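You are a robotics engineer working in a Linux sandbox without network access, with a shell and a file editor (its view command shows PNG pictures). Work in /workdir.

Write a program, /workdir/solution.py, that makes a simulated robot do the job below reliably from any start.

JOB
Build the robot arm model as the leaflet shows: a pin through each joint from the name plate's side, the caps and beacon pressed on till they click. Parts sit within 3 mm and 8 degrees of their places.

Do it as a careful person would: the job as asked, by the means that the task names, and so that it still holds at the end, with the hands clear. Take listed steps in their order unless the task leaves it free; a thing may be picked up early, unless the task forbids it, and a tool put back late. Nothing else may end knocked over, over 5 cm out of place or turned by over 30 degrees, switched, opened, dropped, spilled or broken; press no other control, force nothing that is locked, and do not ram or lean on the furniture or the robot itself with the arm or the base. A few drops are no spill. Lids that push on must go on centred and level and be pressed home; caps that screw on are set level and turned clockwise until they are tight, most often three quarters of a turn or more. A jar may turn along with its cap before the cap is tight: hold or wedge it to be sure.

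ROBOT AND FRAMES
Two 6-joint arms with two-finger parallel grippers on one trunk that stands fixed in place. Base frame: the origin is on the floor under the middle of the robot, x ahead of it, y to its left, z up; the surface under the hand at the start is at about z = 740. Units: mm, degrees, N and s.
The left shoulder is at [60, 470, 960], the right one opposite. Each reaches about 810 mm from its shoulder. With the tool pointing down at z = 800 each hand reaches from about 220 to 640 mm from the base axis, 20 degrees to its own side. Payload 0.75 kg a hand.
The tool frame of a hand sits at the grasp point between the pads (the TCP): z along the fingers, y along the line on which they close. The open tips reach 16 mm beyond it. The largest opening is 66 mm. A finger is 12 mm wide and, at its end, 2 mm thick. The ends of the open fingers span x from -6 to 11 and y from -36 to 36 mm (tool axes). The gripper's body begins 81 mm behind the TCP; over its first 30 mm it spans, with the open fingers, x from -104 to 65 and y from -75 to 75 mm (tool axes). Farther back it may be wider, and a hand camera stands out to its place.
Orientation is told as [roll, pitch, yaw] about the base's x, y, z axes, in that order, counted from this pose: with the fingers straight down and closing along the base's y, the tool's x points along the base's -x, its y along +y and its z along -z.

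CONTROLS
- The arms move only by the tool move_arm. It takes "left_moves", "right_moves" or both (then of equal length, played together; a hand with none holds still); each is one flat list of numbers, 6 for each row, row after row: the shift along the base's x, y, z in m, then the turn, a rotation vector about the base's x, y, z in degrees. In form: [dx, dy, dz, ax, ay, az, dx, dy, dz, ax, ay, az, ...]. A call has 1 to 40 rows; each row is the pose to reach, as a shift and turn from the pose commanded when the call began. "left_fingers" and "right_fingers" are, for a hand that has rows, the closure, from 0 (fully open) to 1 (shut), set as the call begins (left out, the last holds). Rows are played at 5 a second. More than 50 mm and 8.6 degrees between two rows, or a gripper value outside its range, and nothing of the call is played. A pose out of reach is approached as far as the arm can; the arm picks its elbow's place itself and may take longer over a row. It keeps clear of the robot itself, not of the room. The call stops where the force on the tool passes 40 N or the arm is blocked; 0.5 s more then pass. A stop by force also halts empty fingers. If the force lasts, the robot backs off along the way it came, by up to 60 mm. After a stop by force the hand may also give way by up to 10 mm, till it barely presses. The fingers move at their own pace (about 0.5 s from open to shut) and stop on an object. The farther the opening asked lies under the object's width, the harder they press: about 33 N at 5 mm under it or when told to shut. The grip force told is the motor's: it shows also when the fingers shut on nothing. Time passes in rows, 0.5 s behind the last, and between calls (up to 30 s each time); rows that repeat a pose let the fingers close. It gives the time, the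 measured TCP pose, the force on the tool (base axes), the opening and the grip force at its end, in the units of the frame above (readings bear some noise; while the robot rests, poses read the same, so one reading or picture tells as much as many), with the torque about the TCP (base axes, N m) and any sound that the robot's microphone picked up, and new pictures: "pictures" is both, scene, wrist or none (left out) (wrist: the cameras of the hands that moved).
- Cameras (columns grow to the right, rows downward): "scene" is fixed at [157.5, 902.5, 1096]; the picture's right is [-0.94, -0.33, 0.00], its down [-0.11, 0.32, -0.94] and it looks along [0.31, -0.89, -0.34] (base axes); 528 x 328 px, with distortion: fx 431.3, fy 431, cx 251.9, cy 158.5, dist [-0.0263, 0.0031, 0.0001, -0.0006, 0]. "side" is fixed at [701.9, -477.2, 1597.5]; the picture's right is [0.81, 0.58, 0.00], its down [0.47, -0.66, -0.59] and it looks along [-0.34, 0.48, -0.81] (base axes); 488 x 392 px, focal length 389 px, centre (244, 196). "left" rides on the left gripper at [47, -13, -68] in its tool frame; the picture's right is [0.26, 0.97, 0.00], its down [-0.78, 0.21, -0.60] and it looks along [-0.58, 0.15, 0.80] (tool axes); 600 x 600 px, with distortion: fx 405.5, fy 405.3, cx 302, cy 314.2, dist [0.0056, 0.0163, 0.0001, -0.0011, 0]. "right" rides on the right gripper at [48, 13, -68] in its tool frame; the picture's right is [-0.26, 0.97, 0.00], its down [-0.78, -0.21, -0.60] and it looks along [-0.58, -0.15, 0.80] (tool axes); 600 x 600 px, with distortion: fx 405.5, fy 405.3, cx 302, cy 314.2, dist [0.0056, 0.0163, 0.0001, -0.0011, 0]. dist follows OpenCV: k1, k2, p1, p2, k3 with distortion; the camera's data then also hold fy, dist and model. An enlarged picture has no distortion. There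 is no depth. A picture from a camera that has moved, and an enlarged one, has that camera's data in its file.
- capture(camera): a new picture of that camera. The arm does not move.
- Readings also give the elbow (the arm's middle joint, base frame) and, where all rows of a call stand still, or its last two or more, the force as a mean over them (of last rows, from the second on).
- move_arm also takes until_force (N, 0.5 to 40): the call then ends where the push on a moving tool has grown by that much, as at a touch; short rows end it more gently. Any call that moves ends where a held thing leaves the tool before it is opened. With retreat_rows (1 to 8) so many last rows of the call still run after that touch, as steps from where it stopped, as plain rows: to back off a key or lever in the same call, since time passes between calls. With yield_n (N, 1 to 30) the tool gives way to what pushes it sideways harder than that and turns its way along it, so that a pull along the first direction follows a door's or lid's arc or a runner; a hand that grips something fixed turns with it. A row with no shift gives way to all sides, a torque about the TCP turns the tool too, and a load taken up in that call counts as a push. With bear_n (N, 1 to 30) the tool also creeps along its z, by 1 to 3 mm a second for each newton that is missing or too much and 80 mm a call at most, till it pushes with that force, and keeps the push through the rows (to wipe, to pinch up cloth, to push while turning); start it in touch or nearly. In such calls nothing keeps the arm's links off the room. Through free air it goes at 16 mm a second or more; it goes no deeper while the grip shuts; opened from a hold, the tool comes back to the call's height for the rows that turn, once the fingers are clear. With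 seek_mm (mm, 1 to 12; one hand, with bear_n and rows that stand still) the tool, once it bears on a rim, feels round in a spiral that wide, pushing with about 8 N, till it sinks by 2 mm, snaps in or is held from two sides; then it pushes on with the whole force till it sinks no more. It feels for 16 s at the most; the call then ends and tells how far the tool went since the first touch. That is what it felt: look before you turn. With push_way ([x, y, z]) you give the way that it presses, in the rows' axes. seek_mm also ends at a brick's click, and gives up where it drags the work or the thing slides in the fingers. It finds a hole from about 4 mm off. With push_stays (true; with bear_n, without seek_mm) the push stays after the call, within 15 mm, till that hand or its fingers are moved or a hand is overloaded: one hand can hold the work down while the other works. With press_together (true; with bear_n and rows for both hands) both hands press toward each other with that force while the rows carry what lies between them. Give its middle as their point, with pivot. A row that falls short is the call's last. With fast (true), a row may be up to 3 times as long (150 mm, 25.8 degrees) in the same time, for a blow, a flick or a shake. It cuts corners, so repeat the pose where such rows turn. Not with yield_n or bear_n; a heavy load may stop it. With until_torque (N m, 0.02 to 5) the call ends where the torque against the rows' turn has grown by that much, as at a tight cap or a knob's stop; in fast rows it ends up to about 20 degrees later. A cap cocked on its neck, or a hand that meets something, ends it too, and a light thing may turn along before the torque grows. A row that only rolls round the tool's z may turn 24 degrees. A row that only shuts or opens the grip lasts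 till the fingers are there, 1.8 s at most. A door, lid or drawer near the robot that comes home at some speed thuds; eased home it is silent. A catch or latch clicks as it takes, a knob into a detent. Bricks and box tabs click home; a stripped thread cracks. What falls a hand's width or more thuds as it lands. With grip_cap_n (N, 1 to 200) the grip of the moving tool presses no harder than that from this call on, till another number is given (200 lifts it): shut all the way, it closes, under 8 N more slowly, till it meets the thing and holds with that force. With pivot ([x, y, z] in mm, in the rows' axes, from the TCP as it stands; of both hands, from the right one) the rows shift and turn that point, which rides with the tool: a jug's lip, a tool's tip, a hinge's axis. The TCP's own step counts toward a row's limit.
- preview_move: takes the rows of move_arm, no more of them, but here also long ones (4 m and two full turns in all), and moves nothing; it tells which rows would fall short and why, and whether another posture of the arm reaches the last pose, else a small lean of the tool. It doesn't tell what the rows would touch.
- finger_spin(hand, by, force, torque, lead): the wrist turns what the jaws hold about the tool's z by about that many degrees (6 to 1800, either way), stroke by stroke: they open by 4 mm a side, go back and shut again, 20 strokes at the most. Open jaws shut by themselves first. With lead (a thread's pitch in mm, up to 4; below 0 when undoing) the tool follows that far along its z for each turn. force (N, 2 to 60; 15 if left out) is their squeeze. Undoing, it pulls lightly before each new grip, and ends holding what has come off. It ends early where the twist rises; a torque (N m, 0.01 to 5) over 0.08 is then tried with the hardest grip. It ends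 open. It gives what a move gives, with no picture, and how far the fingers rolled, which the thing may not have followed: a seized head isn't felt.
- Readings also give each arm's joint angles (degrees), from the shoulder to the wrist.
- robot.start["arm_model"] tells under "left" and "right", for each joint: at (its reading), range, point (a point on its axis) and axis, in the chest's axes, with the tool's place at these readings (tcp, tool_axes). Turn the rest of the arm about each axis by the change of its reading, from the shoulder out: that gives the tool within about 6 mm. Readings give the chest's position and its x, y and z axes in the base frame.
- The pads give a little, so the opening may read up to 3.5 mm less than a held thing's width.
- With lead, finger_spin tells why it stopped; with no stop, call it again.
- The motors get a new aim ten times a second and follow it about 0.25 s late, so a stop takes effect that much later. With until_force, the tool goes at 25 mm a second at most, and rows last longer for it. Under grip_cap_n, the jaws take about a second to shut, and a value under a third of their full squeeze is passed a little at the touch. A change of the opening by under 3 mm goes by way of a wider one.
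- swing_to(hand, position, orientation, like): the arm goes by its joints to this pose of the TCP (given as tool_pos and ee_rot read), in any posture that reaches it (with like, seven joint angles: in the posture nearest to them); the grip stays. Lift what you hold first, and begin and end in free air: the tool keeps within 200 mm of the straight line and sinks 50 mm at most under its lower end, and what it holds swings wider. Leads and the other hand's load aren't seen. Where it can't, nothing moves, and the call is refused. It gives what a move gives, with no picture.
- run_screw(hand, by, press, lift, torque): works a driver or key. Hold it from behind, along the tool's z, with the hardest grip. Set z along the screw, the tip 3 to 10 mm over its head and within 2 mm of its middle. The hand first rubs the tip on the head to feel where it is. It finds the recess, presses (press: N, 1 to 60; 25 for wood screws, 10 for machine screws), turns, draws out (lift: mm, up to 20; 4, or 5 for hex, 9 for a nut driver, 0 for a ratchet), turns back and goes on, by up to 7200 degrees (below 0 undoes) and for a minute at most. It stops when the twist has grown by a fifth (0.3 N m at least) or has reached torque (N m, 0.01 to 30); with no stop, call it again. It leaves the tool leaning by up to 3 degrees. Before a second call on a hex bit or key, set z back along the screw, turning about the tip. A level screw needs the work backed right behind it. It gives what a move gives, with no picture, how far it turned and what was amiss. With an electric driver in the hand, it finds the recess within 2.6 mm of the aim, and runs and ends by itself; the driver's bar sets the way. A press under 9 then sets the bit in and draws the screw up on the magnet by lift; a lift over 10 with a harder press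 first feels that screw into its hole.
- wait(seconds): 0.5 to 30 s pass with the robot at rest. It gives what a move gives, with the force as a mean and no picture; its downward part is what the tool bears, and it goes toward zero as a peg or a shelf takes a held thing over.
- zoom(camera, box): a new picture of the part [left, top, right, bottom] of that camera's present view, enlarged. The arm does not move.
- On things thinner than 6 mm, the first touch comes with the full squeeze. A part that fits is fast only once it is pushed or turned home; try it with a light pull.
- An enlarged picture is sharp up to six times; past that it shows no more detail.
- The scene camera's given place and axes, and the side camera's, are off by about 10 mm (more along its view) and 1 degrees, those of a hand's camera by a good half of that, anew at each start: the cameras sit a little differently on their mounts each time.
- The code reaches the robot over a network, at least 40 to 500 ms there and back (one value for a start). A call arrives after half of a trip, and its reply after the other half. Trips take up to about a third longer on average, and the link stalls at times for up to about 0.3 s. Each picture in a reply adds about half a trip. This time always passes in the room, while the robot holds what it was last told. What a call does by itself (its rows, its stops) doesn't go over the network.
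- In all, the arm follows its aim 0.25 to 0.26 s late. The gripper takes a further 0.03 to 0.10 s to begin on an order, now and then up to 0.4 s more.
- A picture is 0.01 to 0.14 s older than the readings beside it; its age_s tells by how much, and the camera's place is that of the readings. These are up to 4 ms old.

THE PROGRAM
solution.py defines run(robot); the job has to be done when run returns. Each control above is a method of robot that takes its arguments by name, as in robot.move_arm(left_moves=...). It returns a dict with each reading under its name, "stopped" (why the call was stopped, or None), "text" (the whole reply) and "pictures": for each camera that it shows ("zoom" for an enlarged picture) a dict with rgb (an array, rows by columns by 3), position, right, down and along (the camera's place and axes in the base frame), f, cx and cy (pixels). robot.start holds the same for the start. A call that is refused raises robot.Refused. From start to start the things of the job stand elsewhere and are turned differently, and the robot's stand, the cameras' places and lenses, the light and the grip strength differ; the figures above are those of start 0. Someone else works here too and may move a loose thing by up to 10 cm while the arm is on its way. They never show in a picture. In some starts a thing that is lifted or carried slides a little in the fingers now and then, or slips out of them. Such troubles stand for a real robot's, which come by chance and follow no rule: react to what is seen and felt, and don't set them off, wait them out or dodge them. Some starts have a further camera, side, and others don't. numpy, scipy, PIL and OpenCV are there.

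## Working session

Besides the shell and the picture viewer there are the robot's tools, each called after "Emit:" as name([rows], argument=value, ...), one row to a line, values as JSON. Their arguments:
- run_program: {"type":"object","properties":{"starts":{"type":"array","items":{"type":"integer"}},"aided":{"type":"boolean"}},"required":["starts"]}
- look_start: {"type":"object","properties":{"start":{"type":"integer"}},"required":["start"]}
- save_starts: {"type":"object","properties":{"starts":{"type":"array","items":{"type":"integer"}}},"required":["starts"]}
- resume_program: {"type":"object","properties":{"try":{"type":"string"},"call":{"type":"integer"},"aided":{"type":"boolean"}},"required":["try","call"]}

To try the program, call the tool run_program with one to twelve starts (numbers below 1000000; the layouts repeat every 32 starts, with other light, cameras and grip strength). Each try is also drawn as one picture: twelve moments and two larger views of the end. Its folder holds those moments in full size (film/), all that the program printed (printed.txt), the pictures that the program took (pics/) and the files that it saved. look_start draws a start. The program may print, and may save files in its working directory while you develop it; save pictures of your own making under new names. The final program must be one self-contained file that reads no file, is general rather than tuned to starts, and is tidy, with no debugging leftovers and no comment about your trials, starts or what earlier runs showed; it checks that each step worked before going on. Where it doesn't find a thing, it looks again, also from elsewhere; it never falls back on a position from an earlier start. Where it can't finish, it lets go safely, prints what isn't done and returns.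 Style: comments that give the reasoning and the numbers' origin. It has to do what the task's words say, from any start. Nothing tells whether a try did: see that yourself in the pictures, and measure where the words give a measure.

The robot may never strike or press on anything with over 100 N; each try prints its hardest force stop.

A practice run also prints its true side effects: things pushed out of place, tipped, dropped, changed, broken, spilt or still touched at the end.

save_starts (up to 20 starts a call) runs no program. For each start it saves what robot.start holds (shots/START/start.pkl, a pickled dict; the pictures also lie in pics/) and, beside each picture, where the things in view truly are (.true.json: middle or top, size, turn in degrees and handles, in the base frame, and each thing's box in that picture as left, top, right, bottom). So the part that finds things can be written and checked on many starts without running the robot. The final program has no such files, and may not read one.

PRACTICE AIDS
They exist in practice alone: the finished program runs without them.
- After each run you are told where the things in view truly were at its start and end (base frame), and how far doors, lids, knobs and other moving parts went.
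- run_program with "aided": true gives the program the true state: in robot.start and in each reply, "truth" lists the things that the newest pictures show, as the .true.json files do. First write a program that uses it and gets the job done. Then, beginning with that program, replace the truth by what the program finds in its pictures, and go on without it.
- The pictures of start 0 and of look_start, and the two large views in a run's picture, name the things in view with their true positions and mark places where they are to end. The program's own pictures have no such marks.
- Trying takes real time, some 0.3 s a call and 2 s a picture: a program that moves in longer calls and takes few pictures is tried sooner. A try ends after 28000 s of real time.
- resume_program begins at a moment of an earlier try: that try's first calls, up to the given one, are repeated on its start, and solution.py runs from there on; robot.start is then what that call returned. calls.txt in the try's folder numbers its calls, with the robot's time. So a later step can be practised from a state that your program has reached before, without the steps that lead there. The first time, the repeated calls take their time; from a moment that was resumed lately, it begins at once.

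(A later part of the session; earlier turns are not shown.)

View /workdir/pics/around.png

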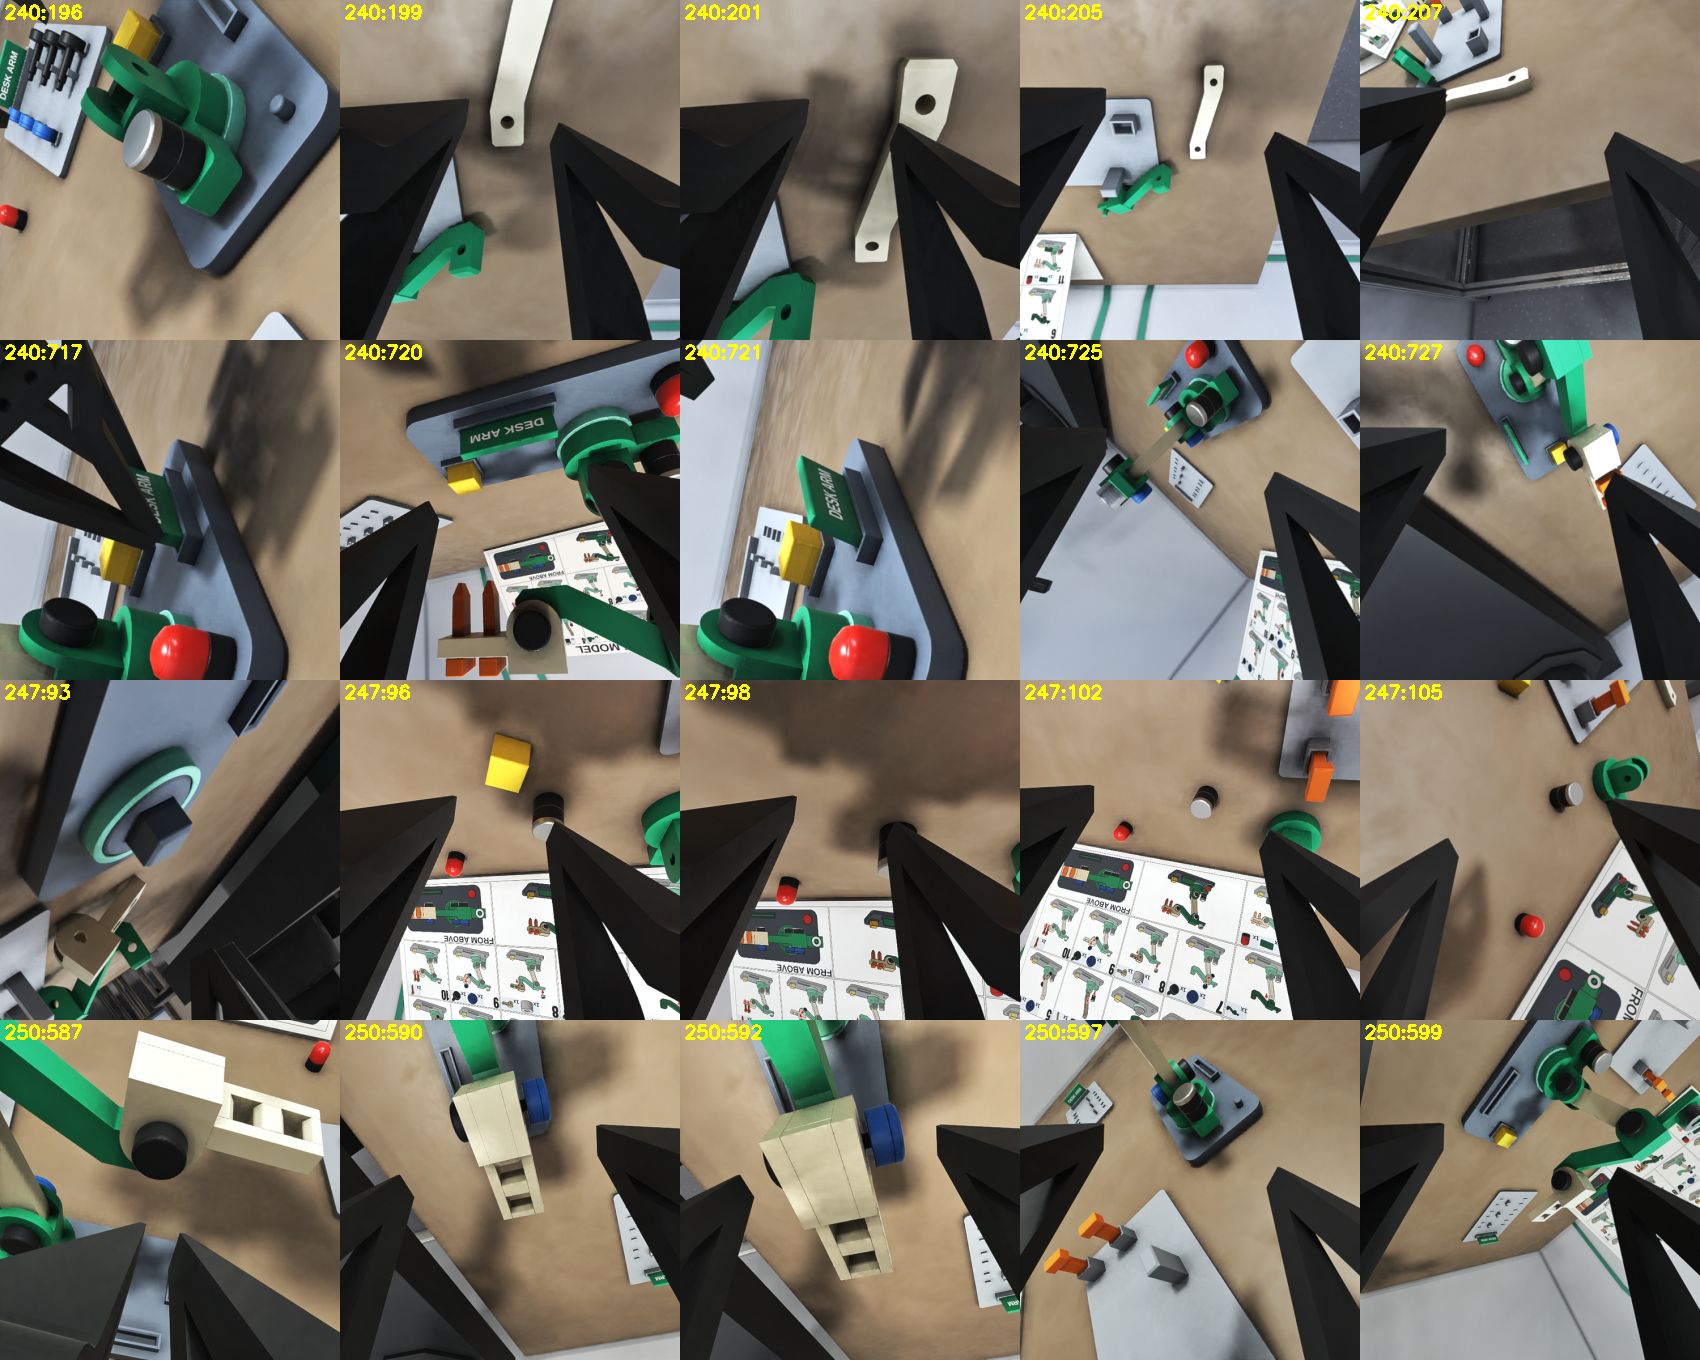

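Emit:
run_program(starts=[252,253,254,255,256,257,258,259,260,261])

```text
start 252: the program ran to its end; ended at 1680 s after 775 calls; force stops 0; side effects: none; picture: runs/052_start252/film.png
truly, at the start (base frame, mm): model base middle [501.0, -109.0, 760.0], turned -85.0 degrees; pale green base ring middle [641.0, 217.0, 745.0], turned -6.0 degrees; green shoulder middle [553.0, 109.0, 769.0], turned -86.0 degrees; model motor middle [370.0, -28.0, 754.0], turned -70.0 degrees; cream upper arm middle [299.0, 101.0, 752.0], turned -100.0 degrees; green forearm middle [405.0, 320.0, 761.0], turned -174.0 degrees; steel counterweight middle [617.0, -389.0, 747.0], turned 89.0 degrees; cream gripper head middle [716.0, 220.0, 753.0], turned 87.0 degrees; orange finger middle [373.0, 63.0, 774.0], turned -96.0 degrees; orange finger middle [425.0, 57.0, 774.0], turned -96.0 degrees; black joint pin middle [439.0, -273.0, 757.0], turned -87.0 degrees; black joint pin middle [442.0, -321.0, 757.0], turned -87.0 degrees; black joint pin middle [444.0, -369.0, 757.0], turned -87.0 degrees; yellow cube middle [648.0, -262.0, 751.0], turned 101.0 degrees; green name plate middle [472.0, -421.0, 761.0], turned 3.0 degrees; blue pin cap middle [496.0, -270.0, 757.0], turned -87.0 degrees
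truly, at the end (base frame, mm): model base middle [378.0, -81.0, 760.0], turned -99.0 degrees; pale green base ring middle [392.0, -47.0, 759.0], turned -63.0 degrees; green shoulder middle [393.0, -33.0, 793.0], turned -98.0 degrees; model motor middle [397.0, -7.0, 795.0], turned 105.0 degrees; cream upper arm middle [392.0, -39.0, 850.0], turned 82.0 degrees; green forearm middle [391.0, -54.0, 895.0], turned -98.0 degrees; steel counterweight middle [399.0, 6.0, 921.0], turned 64.0 degrees; cream gripper head middle [379.0, -140.0, 889.0], turned -98.0 degrees; orange finger middle [379.0, -146.0, 882.0], turned 81.0 degrees; orange finger middle [376.0, -167.0, 880.0], turned 82.0 degrees; black joint pin middle [381.0, -116.0, 887.0], turned -98.0 degrees; black joint pin middle [393.0, -30.0, 896.0], turned -98.0 degrees; black joint pin middle [390.0, -47.0, 803.0], turned -98.0 degrees; yellow cube middle [374.0, -155.0, 765.0], turned -9.0 degrees; green name plate middle [336.0, -102.0, 769.0], turned 81.0 degrees; blue pin cap middle [402.0, -119.0, 887.0], turned -98.0 degrees
The model is built.

start 253: the program ran to its end; ended at 1672 s after 789 calls; force stops 0; side effects: none; picture: runs/052_start253/film.png
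truly, at the start (base frame, mm): model base middle [482.0, -8.0, 760.0], turned -88.0 degrees; pale green base ring middle [410.0, 416.0, 745.0], turned -32.0 degrees; green shoulder middle [664.0, 204.0, 769.0], turned 100.0 degrees; model motor middle [649.0, -424.0, 754.0], turned 177.0 degrees; cream upper arm middle [513.0, 263.0, 753.0], turned 60.0 degrees; green forearm middle [294.0, 61.0, 761.0], turned 123.0 degrees; steel counterweight middle [615.0, -90.0, 747.0], turned -28.0 degrees; cream gripper head middle [579.0, -2.0, 753.0], turned -131.0 degrees; orange finger middle [485.0, 138.0, 774.0], turned -90.0 degrees; orange finger middle [538.0, 138.0, 774.0], turned -90.0 degrees; black joint pin middle [443.0, -253.0, 757.0], turned -85.0 degrees; black joint pin middle [447.0, -301.0, 757.0], turned -85.0 degrees; black joint pin middle [451.0, -349.0, 757.0], turned -85.0 degrees; yellow cube middle [383.0, -122.0, 751.0], turned 26.0 degrees; green name plate middle [480.0, -400.0, 761.0], turned 5.0 degrees; blue pin cap middle [500.0, -248.0, 757.0], turned -85.0 degrees
truly, at the end (base frame, mm): model base middle [371.0, -23.0, 760.0], turned -102.0 degrees; pale green base ring middle [385.0, 10.0, 759.0], turned -14.0 degrees; green shoulder middle [388.0, 24.0, 793.0], turned -100.0 degrees; model motor middle [393.0, 50.0, 795.0], turned -146.0 degrees; cream upper arm middle [387.0, 18.0, 850.0], turned 80.0 degrees; green forearm middle [385.0, 3.0, 895.0], turned -100.0 degrees; steel counterweight middle [395.0, 62.0, 921.0], turned 50.0 degrees; cream gripper head middle [370.0, -82.0, 889.0], turned -100.0 degrees; orange finger middle [369.0, -88.0, 882.0], turned -100.0 degrees; orange finger middle [365.0, -110.0, 880.0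], turned -100.0 degrees; black joint pin middle [373.0, -59.0, 887.0], turned -100.0 degrees; black joint pin middle [388.0, 27.0, 896.0], turned -100.0 degrees; black joint pin middle [384.0, 10.0, 803.0], turned -100.0 degrees; yellow cube middle [364.0, -97.0, 765.0], turned -12.0 degrees; green name plate middle [328.0, -41.0, 769.0], turned 78.0 degrees; blue pin cap middle [393.0, -63.0, 887.0], turned -100.0 degrees
The model is built.

start 254: the program ran to its end; ended at 1434 s after 698 calls; force stops 0; side effects: none; picture: runs/052_start254/film.png
truly, at the start (base frame, mm): model base middle [502.0, -48.0, 760.0], turned -87.0 degrees; pale green base ring middle [599.0, 296.0, 745.0], turned -119.0 degrees; green shoulder middle [617.0, 66.0, 769.0], turned 179.0 degrees; model motor middle [372.0, -28.0, 754.0], turned 63.0 degrees; cream upper arm middle [375.0, 198.0, 753.0], turned 99.0 degrees; green forearm middle [709.0, 325.0, 761.0], turned 6.0 degrees; steel counterweight middle [452.0, 84.0, 747.0], turned -79.0 degrees; cream gripper head middle [531.0, 159.0, 755.0], turned -135.0 degrees; orange finger middle [427.0, 145.0, 774.0], turned -92.0 degrees; orange finger middle [480.0, 144.0, 774.0], turned -92.0 degrees; black joint pin middle [445.0, -266.0, 757.0], turned -75.0 degrees; black joint pin middle [458.0, -312.0, 757.0], turned -75.0 degrees; black joint pin middle [470.0, -358.0, 757.0], turned -75.0 degrees; yellow cube middle [381.0, -164.0, 751.0], turned 14.0 degrees; green name plate middle [507.0, -404.0, 761.0], turned 15.0 degrees; blue pin cap middle [500.0, -251.0, 757.0], turned -75.0 degrees
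truly, at the end (base frame, mm): model base middle [376.0, -18.0, 760.0], turned -97.0 degrees; pale green base ring middle [389.0, 15.0, 759.0], turned 43.0 degrees; green shoulder middle [390.0, 30.0, 793.0], turned -96.0 degrees; model motor middle [393.0, 56.0, 795.0], turned 17.0 degrees; cream upper arm middle [389.0, 24.0, 850.0], turned -96.0 degrees; green forearm middle [388.0, 9.0, 895.0], turned -96.0 degrees; steel counterweight middle [394.0, 68.0, 921.0], turned -7.0 degrees; cream gripper head middle [379.0, -77.0, 889.0], turned -96.0 degrees; orange finger middle [378.0, -83.0, 882.0], turned -96.0 degrees; orange finger middle [376.0, -105.0, 880.0], turned -97.0 degrees; black joint pin middle [380.0, -54.0, 887.0], turned -96.0 degrees; black joint pin middle [389.0, 33.0, 896.0], turned -96.0 degrees; black joint pin middle [387.0, 16.0, 803.0], turned -96.0 degrees; yellow cube middle [375.0, -92.0, 765.0], turned 83.0 degrees; green name plate middle [335.0, -40.0, 769.0], turned 83.0 degrees; blue pin cap middle [400.0, -56.0, 887.0], turned -96.0 degrees
The model is built.

start 255: the program ran to its end; ended at 1563 s after 743 calls; force stops 0; side effects: none; picture: runs/052_start255/film.png
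truly, at the start (base frame, mm): model base middle [442.0, 20.0, 760.0], turned 172.0 degrees; pale green base ring middle [748.0, 303.0, 745.0], turned 9.0 degrees; green shoulder middle [655.0, -16.0, 769.0], turned -53.0 degrees; model motor middle [328.0, -91.0, 754.0], turned -33.0 degrees; cream upper arm middle [613.0, 377.0, 751.0], turned 179.0 degrees; green forearm middle [298.0, 201.0, 761.0], turned -16.0 degrees; steel counterweight middle [449.0, -88.0, 747.0], turned 80.0 degrees; cream gripper head middle [712.0, 153.0, 753.0], turned -78.0 degrees; orange finger middle [564.0, 129.0, 774.0], turned -91.0 degrees; orange finger middle [617.0, 128.0, 774.0], turned -91.0 degrees; black joint pin middle [398.0, -256.0, 757.0], turned -70.0 degrees; black joint pin middle [415.0, -301.0, 757.0], turned -70.0 degrees; black joint pin middle [432.0, -346.0, 757.0], turned -70.0 degrees; yellow cube middle [627.0, -169.0, 751.0], turned -115.0 degrees; green name plate middle [474.0, -388.0, 761.0], turned 20.0 degrees; blue pin cap middle [451.0, -236.0, 757.0], turned -70.0 degrees
truly, at the end (base frame, mm): model base middle [365.0, -14.0, 760.0], turned -102.0 degrees; pale green base ring middle [380.0, 19.0, 759.0], turned -158.0 degrees; green shoulder middle [383.0, 32.0, 793.0], turned -101.0 degrees; model motor middle [388.0, 58.0, 795.0], turned -72.0 degrees; cream upper arm middle [382.0, 27.0, 850.0], turned -101.0 degrees; green forearm middle [379.0, 12.0, 895.0], turned -101.0 degrees; steel counterweight middle [390.0, 71.0, 921.0], turned 91.0 degrees; cream gripper head middle [363.0, -73.0, 889.0], turned -101.0 degrees; orange finger middle [362.0, -79.0, 882.0], turned -101.0 degrees; orange finger middle [358.0, -101.0, 880.0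], turned -101.0 degrees; black joint pin middle [367.0, -50.0, 887.0], turned -101.0 degrees; black joint pin middle [383.0, 36.0, 896.0], turned -101.0 degrees; black joint pin middle [379.0, 19.0, 803.0], turned -101.0 degrees; yellow cube middle [358.0, -88.0, 765.0], turned -12.0 degrees; green name plate middle [323.0, -33.0, 769.0], turned 78.0 degrees; blue pin cap middle [387.0, -54.0, 887.0], turned -101.0 degrees
The model is built.

start 256: the program ran to its end; ended at 1453 s after 689 calls; force stops 0; side effects: none; picture: runs/052_start256/film.png
truly, at the start (base frame, mm): model base middle [472.0, -49.0, 760.0], turned -89.0 degrees; pale green base ring middle [361.0, 131.0, 745.0], turned -95.0 degrees; green shoulder middle [666.0, 269.0, 769.0], turned -6.0 degrees; model motor middle [617.0, -207.0, 754.0], turned 30.0 degrees; cream upper arm middle [406.0, 433.0, 747.0], turned 121.0 degrees; green forearm middle [254.0, 65.0, 761.0], turned 72.0 degrees; steel counterweight middle [341.0, -299.0, 747.0], turned 76.0 degrees; cream gripper head middle [636.0, 95.0, 753.0], turned -38.0 degrees; orange finger middle [485.0, 138.0, 774.0], turned -90.0 degrees; orange finger middle [538.0, 138.0, 774.0], turned -90.0 degrees; black joint pin middle [450.0, -213.0, 757.0], turned -90.0 degrees; black joint pin middle [450.0, -261.0, 757.0], turned -90.0 degrees; black joint pin middle [450.0, -309.0, 757.0], turned -90.0 degrees; yellow cube middle [618.0, -49.0, 751.0], turned 34.0 degrees; green name plate middle [475.0, -363.0, 761.0], turned 0.0 degrees; blue pin cap middle [507.0, -213.0, 757.0], turned -90.0 degrees
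truly, at the end (base frame, mm): model base middle [382.0, -21.0, 760.0], turned -103.0 degrees; pale green base ring middle [397.0, 11.0, 759.0], turned -178.0 degrees; green shoulder middle [400.0, 25.0, 793.0], turned -102.0 degrees; model motor middle [406.0, 51.0, 795.0], turned 121.0 degrees; cream upper arm middle [399.0, 20.0, 850.0], turned 78.0 degrees; green forearm middle [396.0, 5.0, 895.0], turned -102.0 degrees; steel counterweight middle [408.0, 63.0, 921.0], turned 56.0 degrees; cream gripper head middle [379.0, -80.0, 889.0], turned -102.0 degrees; orange finger middle [378.0, -87.0, 882.0], turned -102.0 degrees; orange finger middle [373.0, -108.0, 880.0], turned -102.0 degrees; black joint pin middle [382.0, -57.0, 887.0], turned -102.0 degrees; black joint pin middle [400.0, 29.0, 896.0], turned -102.0 degrees; black joint pin middle [396.0, 12.0, 803.0], turned -102.0 degrees; yellow cube middle [373.0, -95.0, 765.0], turned -13.0 degrees; green name plate middle [339.0, -39.0, 769.0], turned 77.0 degrees; blue pin cap middle [402.0, -61.0, 887.0], turned -102.0 degrees
The model is built.

start 257: the program ran to its end; ended at 1622 s after 725 calls; force stops 0; side effects: none; picture: runs/052_start257/film.png
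truly, at the start (base frame, mm): model base middle [331.0, -27.0, 760.0], turned 57.0 degrees; pale green base ring middle [267.0, 161.0, 745.0], turned 71.0 degrees; green shoulder middle [493.0, -9.0, 769.0], turned 179.0 degrees; model motor middle [539.0, -343.0, 754.0], turned 82.0 degrees; cream upper arm middle [421.0, 286.0, 753.0], turned -109.0 degrees; green forearm middle [614.0, 206.0, 761.0], turned -86.0 degrees; steel counterweight middle [621.0, 57.0, 747.0], turned 124.0 degrees; cream gripper head middle [426.0, 437.0, 753.0], turned 127.0 degrees; orange finger middle [465.0, 144.0, 774.0], turned -91.0 degrees; orange finger middle [518.0, 143.0, 774.0], turned -91.0 degrees; black joint pin middle [384.0, -211.0, 757.0], turned -88.0 degrees; black joint pin middle [386.0, -259.0, 757.0], turned -88.0 degrees; black joint pin middle [388.0, -307.0, 757.0], turned -88.0 degrees; yellow cube middle [544.0, -118.0, 751.0], turned 131.0 degrees; green name plate middle [415.0, -360.0, 761.0], turned 2.0 degrees; blue pin cap middle [441.0, -209.0, 757.0], turned -88.0 degrees
truly, at the end (base frame, mm): model base middle [376.0, -20.0, 760.0], turned -100.0 degrees; pale green base ring middle [390.0, 12.0, 759.0], turned 97.0 degrees; green shoulder middle [392.0, 27.0, 793.0], turned -99.0 degrees; model motor middle [396.0, 53.0, 795.0], turned 43.0 degrees; cream upper arm middle [392.0, 22.0, 850.0], turned 81.0 degrees; green forearm middle [389.0, 6.0, 895.0], turned -99.0 degrees; steel counterweight middle [399.0, 66.0, 921.0], turned 106.0 degrees; cream gripper head middle [377.0, -79.0, 889.0], turned -99.0 degrees; orange finger middle [375.0, -86.0, 882.0], turned -99.0 degrees; orange finger middle [372.0, -107.0, 880.0], turned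 -99.0 degrees; black joint pin middle [379.0, -56.0, 887.0], turned -99.0 degrees; black joint pin middle [392.0, 31.0, 896.0], turned -99.0 degrees; black joint pin middle [389.0, 13.0, 803.0], turned -99.0 degrees; yellow cube middle [372.0, -94.0, 765.0], turned -100.0 degrees; green name plate middle [334.0, -40.0, 769.0], turned -100.0 degrees; blue pin cap middle [399.0, -59.0, 887.0], turned -99.0 degrees
The model is built.

start 258: the program ran to its end; ended at 1583 s after 728 calls; force stops 0; side effects: none; picture: runs/052_start258/film.png
truly, at the start (base frame, mm): model base middle [408.0, -3.0, 760.0], turned -5.0 degrees; pale green base ring middle [724.0, 297.0, 745.0], turned -91.0 degrees; green shoulder middle [635.0, 218.0, 769.0], turned -60.0 degrees; model motor middle [540.0, 107.0, 754.0], turned 116.0 degrees; cream upper arm middle [603.0, 26.0, 747.0], turned -145.0 degrees; green forearm middle [436.0, 274.0, 767.0], turned 167.0 degrees; steel counterweight middle [555.0, -82.0, 747.0], turned 132.0 degrees; cream gripper head middle [374.0, 218.0, 755.0], turned 22.0 degrees; orange finger middle [473.0, 189.0, 774.0], turned -72.0 degrees; orange finger middle [523.0, 206.0, 774.0], turned -72.0 degrees; black joint pin middle [547.0, -241.0, 757.0], turned -124.0 degrees; black joint pin middle [519.0, -281.0, 757.0], turned -124.0 degrees; black joint pin middle [492.0, -321.0, 757.0], turned -124.0 degrees; yellow cube middle [330.0, -306.0, 751.0], turned 51.0 degrees; green name plate middle [482.0, -379.0, 761.0], turned -34.0 degrees; blue pin cap middle [593.0, -273.0, 757.0], turned -124.0 degrees
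truly, at the end (base frame, mm): model base middle [371.0, -5.0, 760.0], turned -100.0 degrees; pale green base ring middle [384.0, 28.0, 759.0], turned 173.0 degrees; green shoulder middle [387.0, 42.0, 793.0], turned -98.0 degrees; model motor middle [391.0, 68.0, 795.0], turned 81.0 degrees; cream upper arm middle [386.0, 36.0, 850.0], turned 82.0 degrees; green forearm middle [384.0, 21.0, 895.0], turned -98.0 degrees; steel counterweight middle [392.0, 80.0, 921.0], turned 137.0 degrees; cream gripper head middle [371.0, -64.0, 889.0], turned -98.0 degrees; orange finger middle [370.0, -71.0, 882.0], turned -98.0 degrees; orange finger middle [368.0, -93.0, 880.0], turned -98.0 degrees; black joint pin middle [373.0, -41.0, 887.0], turned -98.0 degrees; black joint pin middle [386.0, 45.0, 896.0], turned -98.0 degrees; black joint pin middle [383.0, 28.0, 803.0], turned -98.0 degrees; yellow cube middle [367.0, -79.0, 765.0], turned -10.0 degrees; green name plate middle [329.0, -26.0, 769.0], turned -100.0 degrees; blue pin cap middle [394.0, -44.0, 887.0], turned -98.0 degrees
The model is built.

start 259: the program ran to its end; ended at 1483 s after 675 calls; force stops 0; side effects: none; picture: runs/052_start259/film.png
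truly, at the start (base frame, mm): model base middle [483.0, -8.0, 760.0], turned -179.0 degrees; pale green base ring middle [342.0, 154.0, 745.0], turned -86.0 degrees; green shoulder middle [550.0, -187.0, 769.0], turned -3.0 degrees; model motor middle [451.0, 100.0, 754.0], turned -126.0 degrees; cream upper arm middle [617.0, 70.0, 747.0], turned -101.0 degrees; green forearm middle [739.0, 285.0, 761.0], turned 156.0 degrees; steel counterweight middle [633.0, -100.0, 747.0], turned 2.0 degrees; cream gripper head middle [342.0, 266.0, 753.0], turned 172.0 degrees; orange finger middle [502.0, 161.0, 774.0], turned -88.0 degrees; orange finger middle [555.0, 162.0, 774.0], turned -88.0 degrees; black joint pin middle [322.0, -211.0, 757.0], turned -62.0 degrees; black joint pin middle [345.0, -253.0, 757.0], turned -62.0 degrees; black joint pin middle [367.0, -296.0, 757.0], turned -62.0 degrees; yellow cube middle [526.0, -388.0, 751.0], turned 99.0 degrees; green name plate middle [414.0, -332.0, 761.0], turned 28.0 degrees; blue pin cap middle [372.0, -184.0, 757.0], turned -62.0 degrees
truly, at the end (base frame, mm): model base middle [372.0, -1.0, 760.0], turned -102.0 degrees; pale green base ring middle [387.0, 32.0, 759.0], turned -8.0 degrees; green shoulder middle [390.0, 46.0, 793.0], turned -101.0 degrees; model motor middle [395.0, 72.0, 795.0], turned 122.0 degrees; cream upper arm middle [389.0, 40.0, 850.0], turned 79.0 degrees; green forearm middle [386.0, 25.0, 895.0], turned -101.0 degrees; steel counterweight middle [398.0, 84.0, 921.0], turned 53.0 degrees; cream gripper head middle [370.0, -59.0, 889.0], turned -101.0 degrees; orange finger middle [369.0, -66.0, 882.0], turned -101.0 degrees; orange finger middle [365.0, -87.0, 880.0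], turned -101.0 degrees; black joint pin middle [373.0, -36.0, 887.0], turned -101.0 degrees; black joint pin middle [390.0, 49.0, 896.0], turned -101.0 degrees; black joint pin middle [386.0, 32.0, 803.0], turned -101.0 degrees; yellow cube middle [365.0, -74.0, 765.0], turned 168.0 degrees; green name plate middle [329.0, -19.0, 769.0], turned 78.0 degrees; blue pin cap middle [393.0, -40.0, 887.0], turned -101.0 degrees
The model is built.

start 260: the program ran to its end; ended at 1477 s after 691 calls; force stops 0; side effects: none; picture: runs/052_start260/film.png
truly, at the start (base frame, mm): model base middle [520.0, -59.0, 760.0], turned -11.0 degrees; pale green base ring middle [712.0, 288.0, 745.0], turned 171.0 degrees; green shoulder middle [649.0, 122.0, 769.0], turned 108.0 degrees; model motor middle [657.0, -99.0, 754.0], turned 163.0 degrees; cream upper arm middle [306.0, 45.0, 747.0], turned -78.0 degrees; green forearm middle [518.0, 373.0, 763.0], turned -127.0 degrees; steel counterweight middle [739.0, -249.0, 747.0], turned 43.0 degrees; cream gripper head middle [389.0, 169.0, 753.0], turned -70.0 degrees; orange finger middle [485.0, 138.0, 774.0], turned -90.0 degrees; orange finger middle [538.0, 138.0, 774.0], turned -90.0 degrees; black joint pin middle [465.0, -233.0, 757.0], turned -93.0 degrees; black joint pin middle [463.0, -280.0, 757.0], turned -93.0 degrees; black joint pin middle [460.0, -328.0, 757.0], turned -93.0 degrees; yellow cube middle [547.0, 65.0, 751.0], turned -108.0 degrees; green name plate middle [482.0, -384.0, 761.0], turned -3.0 degrees; blue pin cap middle [521.0, -235.0, 757.0], turned -93.0 degrees
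truly, at the end (base frame, mm): model base middle [378.0, -14.0, 760.0], turned -103.0 degrees; pale green base ring middle [393.0, 18.0, 759.0], turned 102.0 degrees; green shoulder middle [396.0, 32.0, 793.0], turned -101.0 degrees; model motor middle [402.0, 58.0, 795.0], turned -149.0 degrees; cream upper arm middle [395.0, 27.0, 850.0], turned -101.0 degrees; green forearm middle [392.0, 12.0, 895.0], turned -101.0 degrees; steel counterweight middle [404.0, 70.0, 921.0], turned 111.0 degrees; cream gripper head middle [376.0, -73.0, 889.0], turned -101.0 degrees; orange finger middle [375.0, -79.0, 882.0], turned -101.0 degrees; orange finger middle [370.0, -101.0, 880.0], turned -102.0 degrees; black joint pin middle [379.0, -50.0, 887.0], turned -102.0 degrees; black joint pin middle [396.0, 36.0, 896.0], turned -101.0 degrees; black joint pin middle [392.0, 18.0, 803.0], turned -101.0 degrees; yellow cube middle [370.0, -88.0, 765.0], turned 167.0 degrees; green name plate middle [336.0, -32.0, 769.0], turned 77.0 degrees; blue pin cap middle [399.0, -54.0, 887.0], turned -102.0 degrees
The model is built.

start 261: the program ran to its end; ended at 1669 s after 721 calls; force stops 0; side effects: none; picture: runs/052_start261/film.png
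truly, at the start (base frame, mm): model base middle [473.0, -25.0, 760.0], turned -93.0 degrees; pale green base ring middle [630.0, 279.0, 745.0], turned 20.0 degrees; green shoulder middle [351.0, 57.0, 769.0], turned 46.0 degrees; model motor middle [317.0, -337.0, 754.0], turned 0.0 degrees; cream upper arm middle [604.0, 21.0, 747.0], turned 164.0 degrees; green forearm middle [382.0, 292.0, 761.0], turned -77.0 degrees; steel counterweight middle [559.0, -133.0, 747.0], turned -76.0 degrees; cream gripper head middle [613.0, 296.0, 753.0], turned 121.0 degrees; orange finger middle [482.0, 156.0, 774.0], turned -93.0 degrees; orange finger middle [535.0, 153.0, 774.0], turned -93.0 degrees; black joint pin middle [523.0, -210.0, 757.0], turned -102.0 degrees; black joint pin middle [513.0, -257.0, 757.0], turned -102.0 degrees; black joint pin middle [504.0, -304.0, 757.0], turned -102.0 degrees; yellow cube middle [658.0, -178.0, 751.0], turned 114.0 degrees; green name plate middle [517.0, -361.0, 761.0], turned -12.0 degrees; blue pin cap middle [579.0, -221.0, 757.0], turned -102.0 degrees
truly, at the end (base frame, mm): model base middle [387.0, -16.0, 760.0], turned -102.0 degrees; pale green base ring middle [402.0, 17.0, 759.0], turned -78.0 degrees; green shoulder middle [404.0, 31.0, 793.0], turned -101.0 degrees; model motor middle [409.0, 57.0, 795.0], turned -110.0 degrees; cream upper arm middle [403.0, 25.0, 850.0], turned -101.0 degrees; green forearm middle [401.0, 10.0, 895.0], turned -101.0 degrees; steel counterweight middle [412.0, 69.0, 921.0], turned -11.0 degrees; cream gripper head middle [385.0, -75.0, 889.0], turned -101.0 degrees; orange finger middle [383.0, -81.0, 882.0], turned -101.0 degrees; orange finger middle [379.0, -103.0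, 880.0], turned -101.0 degrees; black joint pin middle [388.0, -52.0, 887.0], turned -101.0 degrees; black joint pin middle [404.0, 34.0, 896.0], turned -101.0 degrees; black joint pin middle [400.0, 17.0, 803.0], turned -101.0 degrees; yellow cube middle [380.0, -90.0, 765.0], turned -102.0 degrees; green name plate middle [344.0, -35.0, 769.0], turned 78.0 degrees; blue pin cap middle [408.0, -56.0, 887.0], turned -101.0 degrees
The model is built.
```

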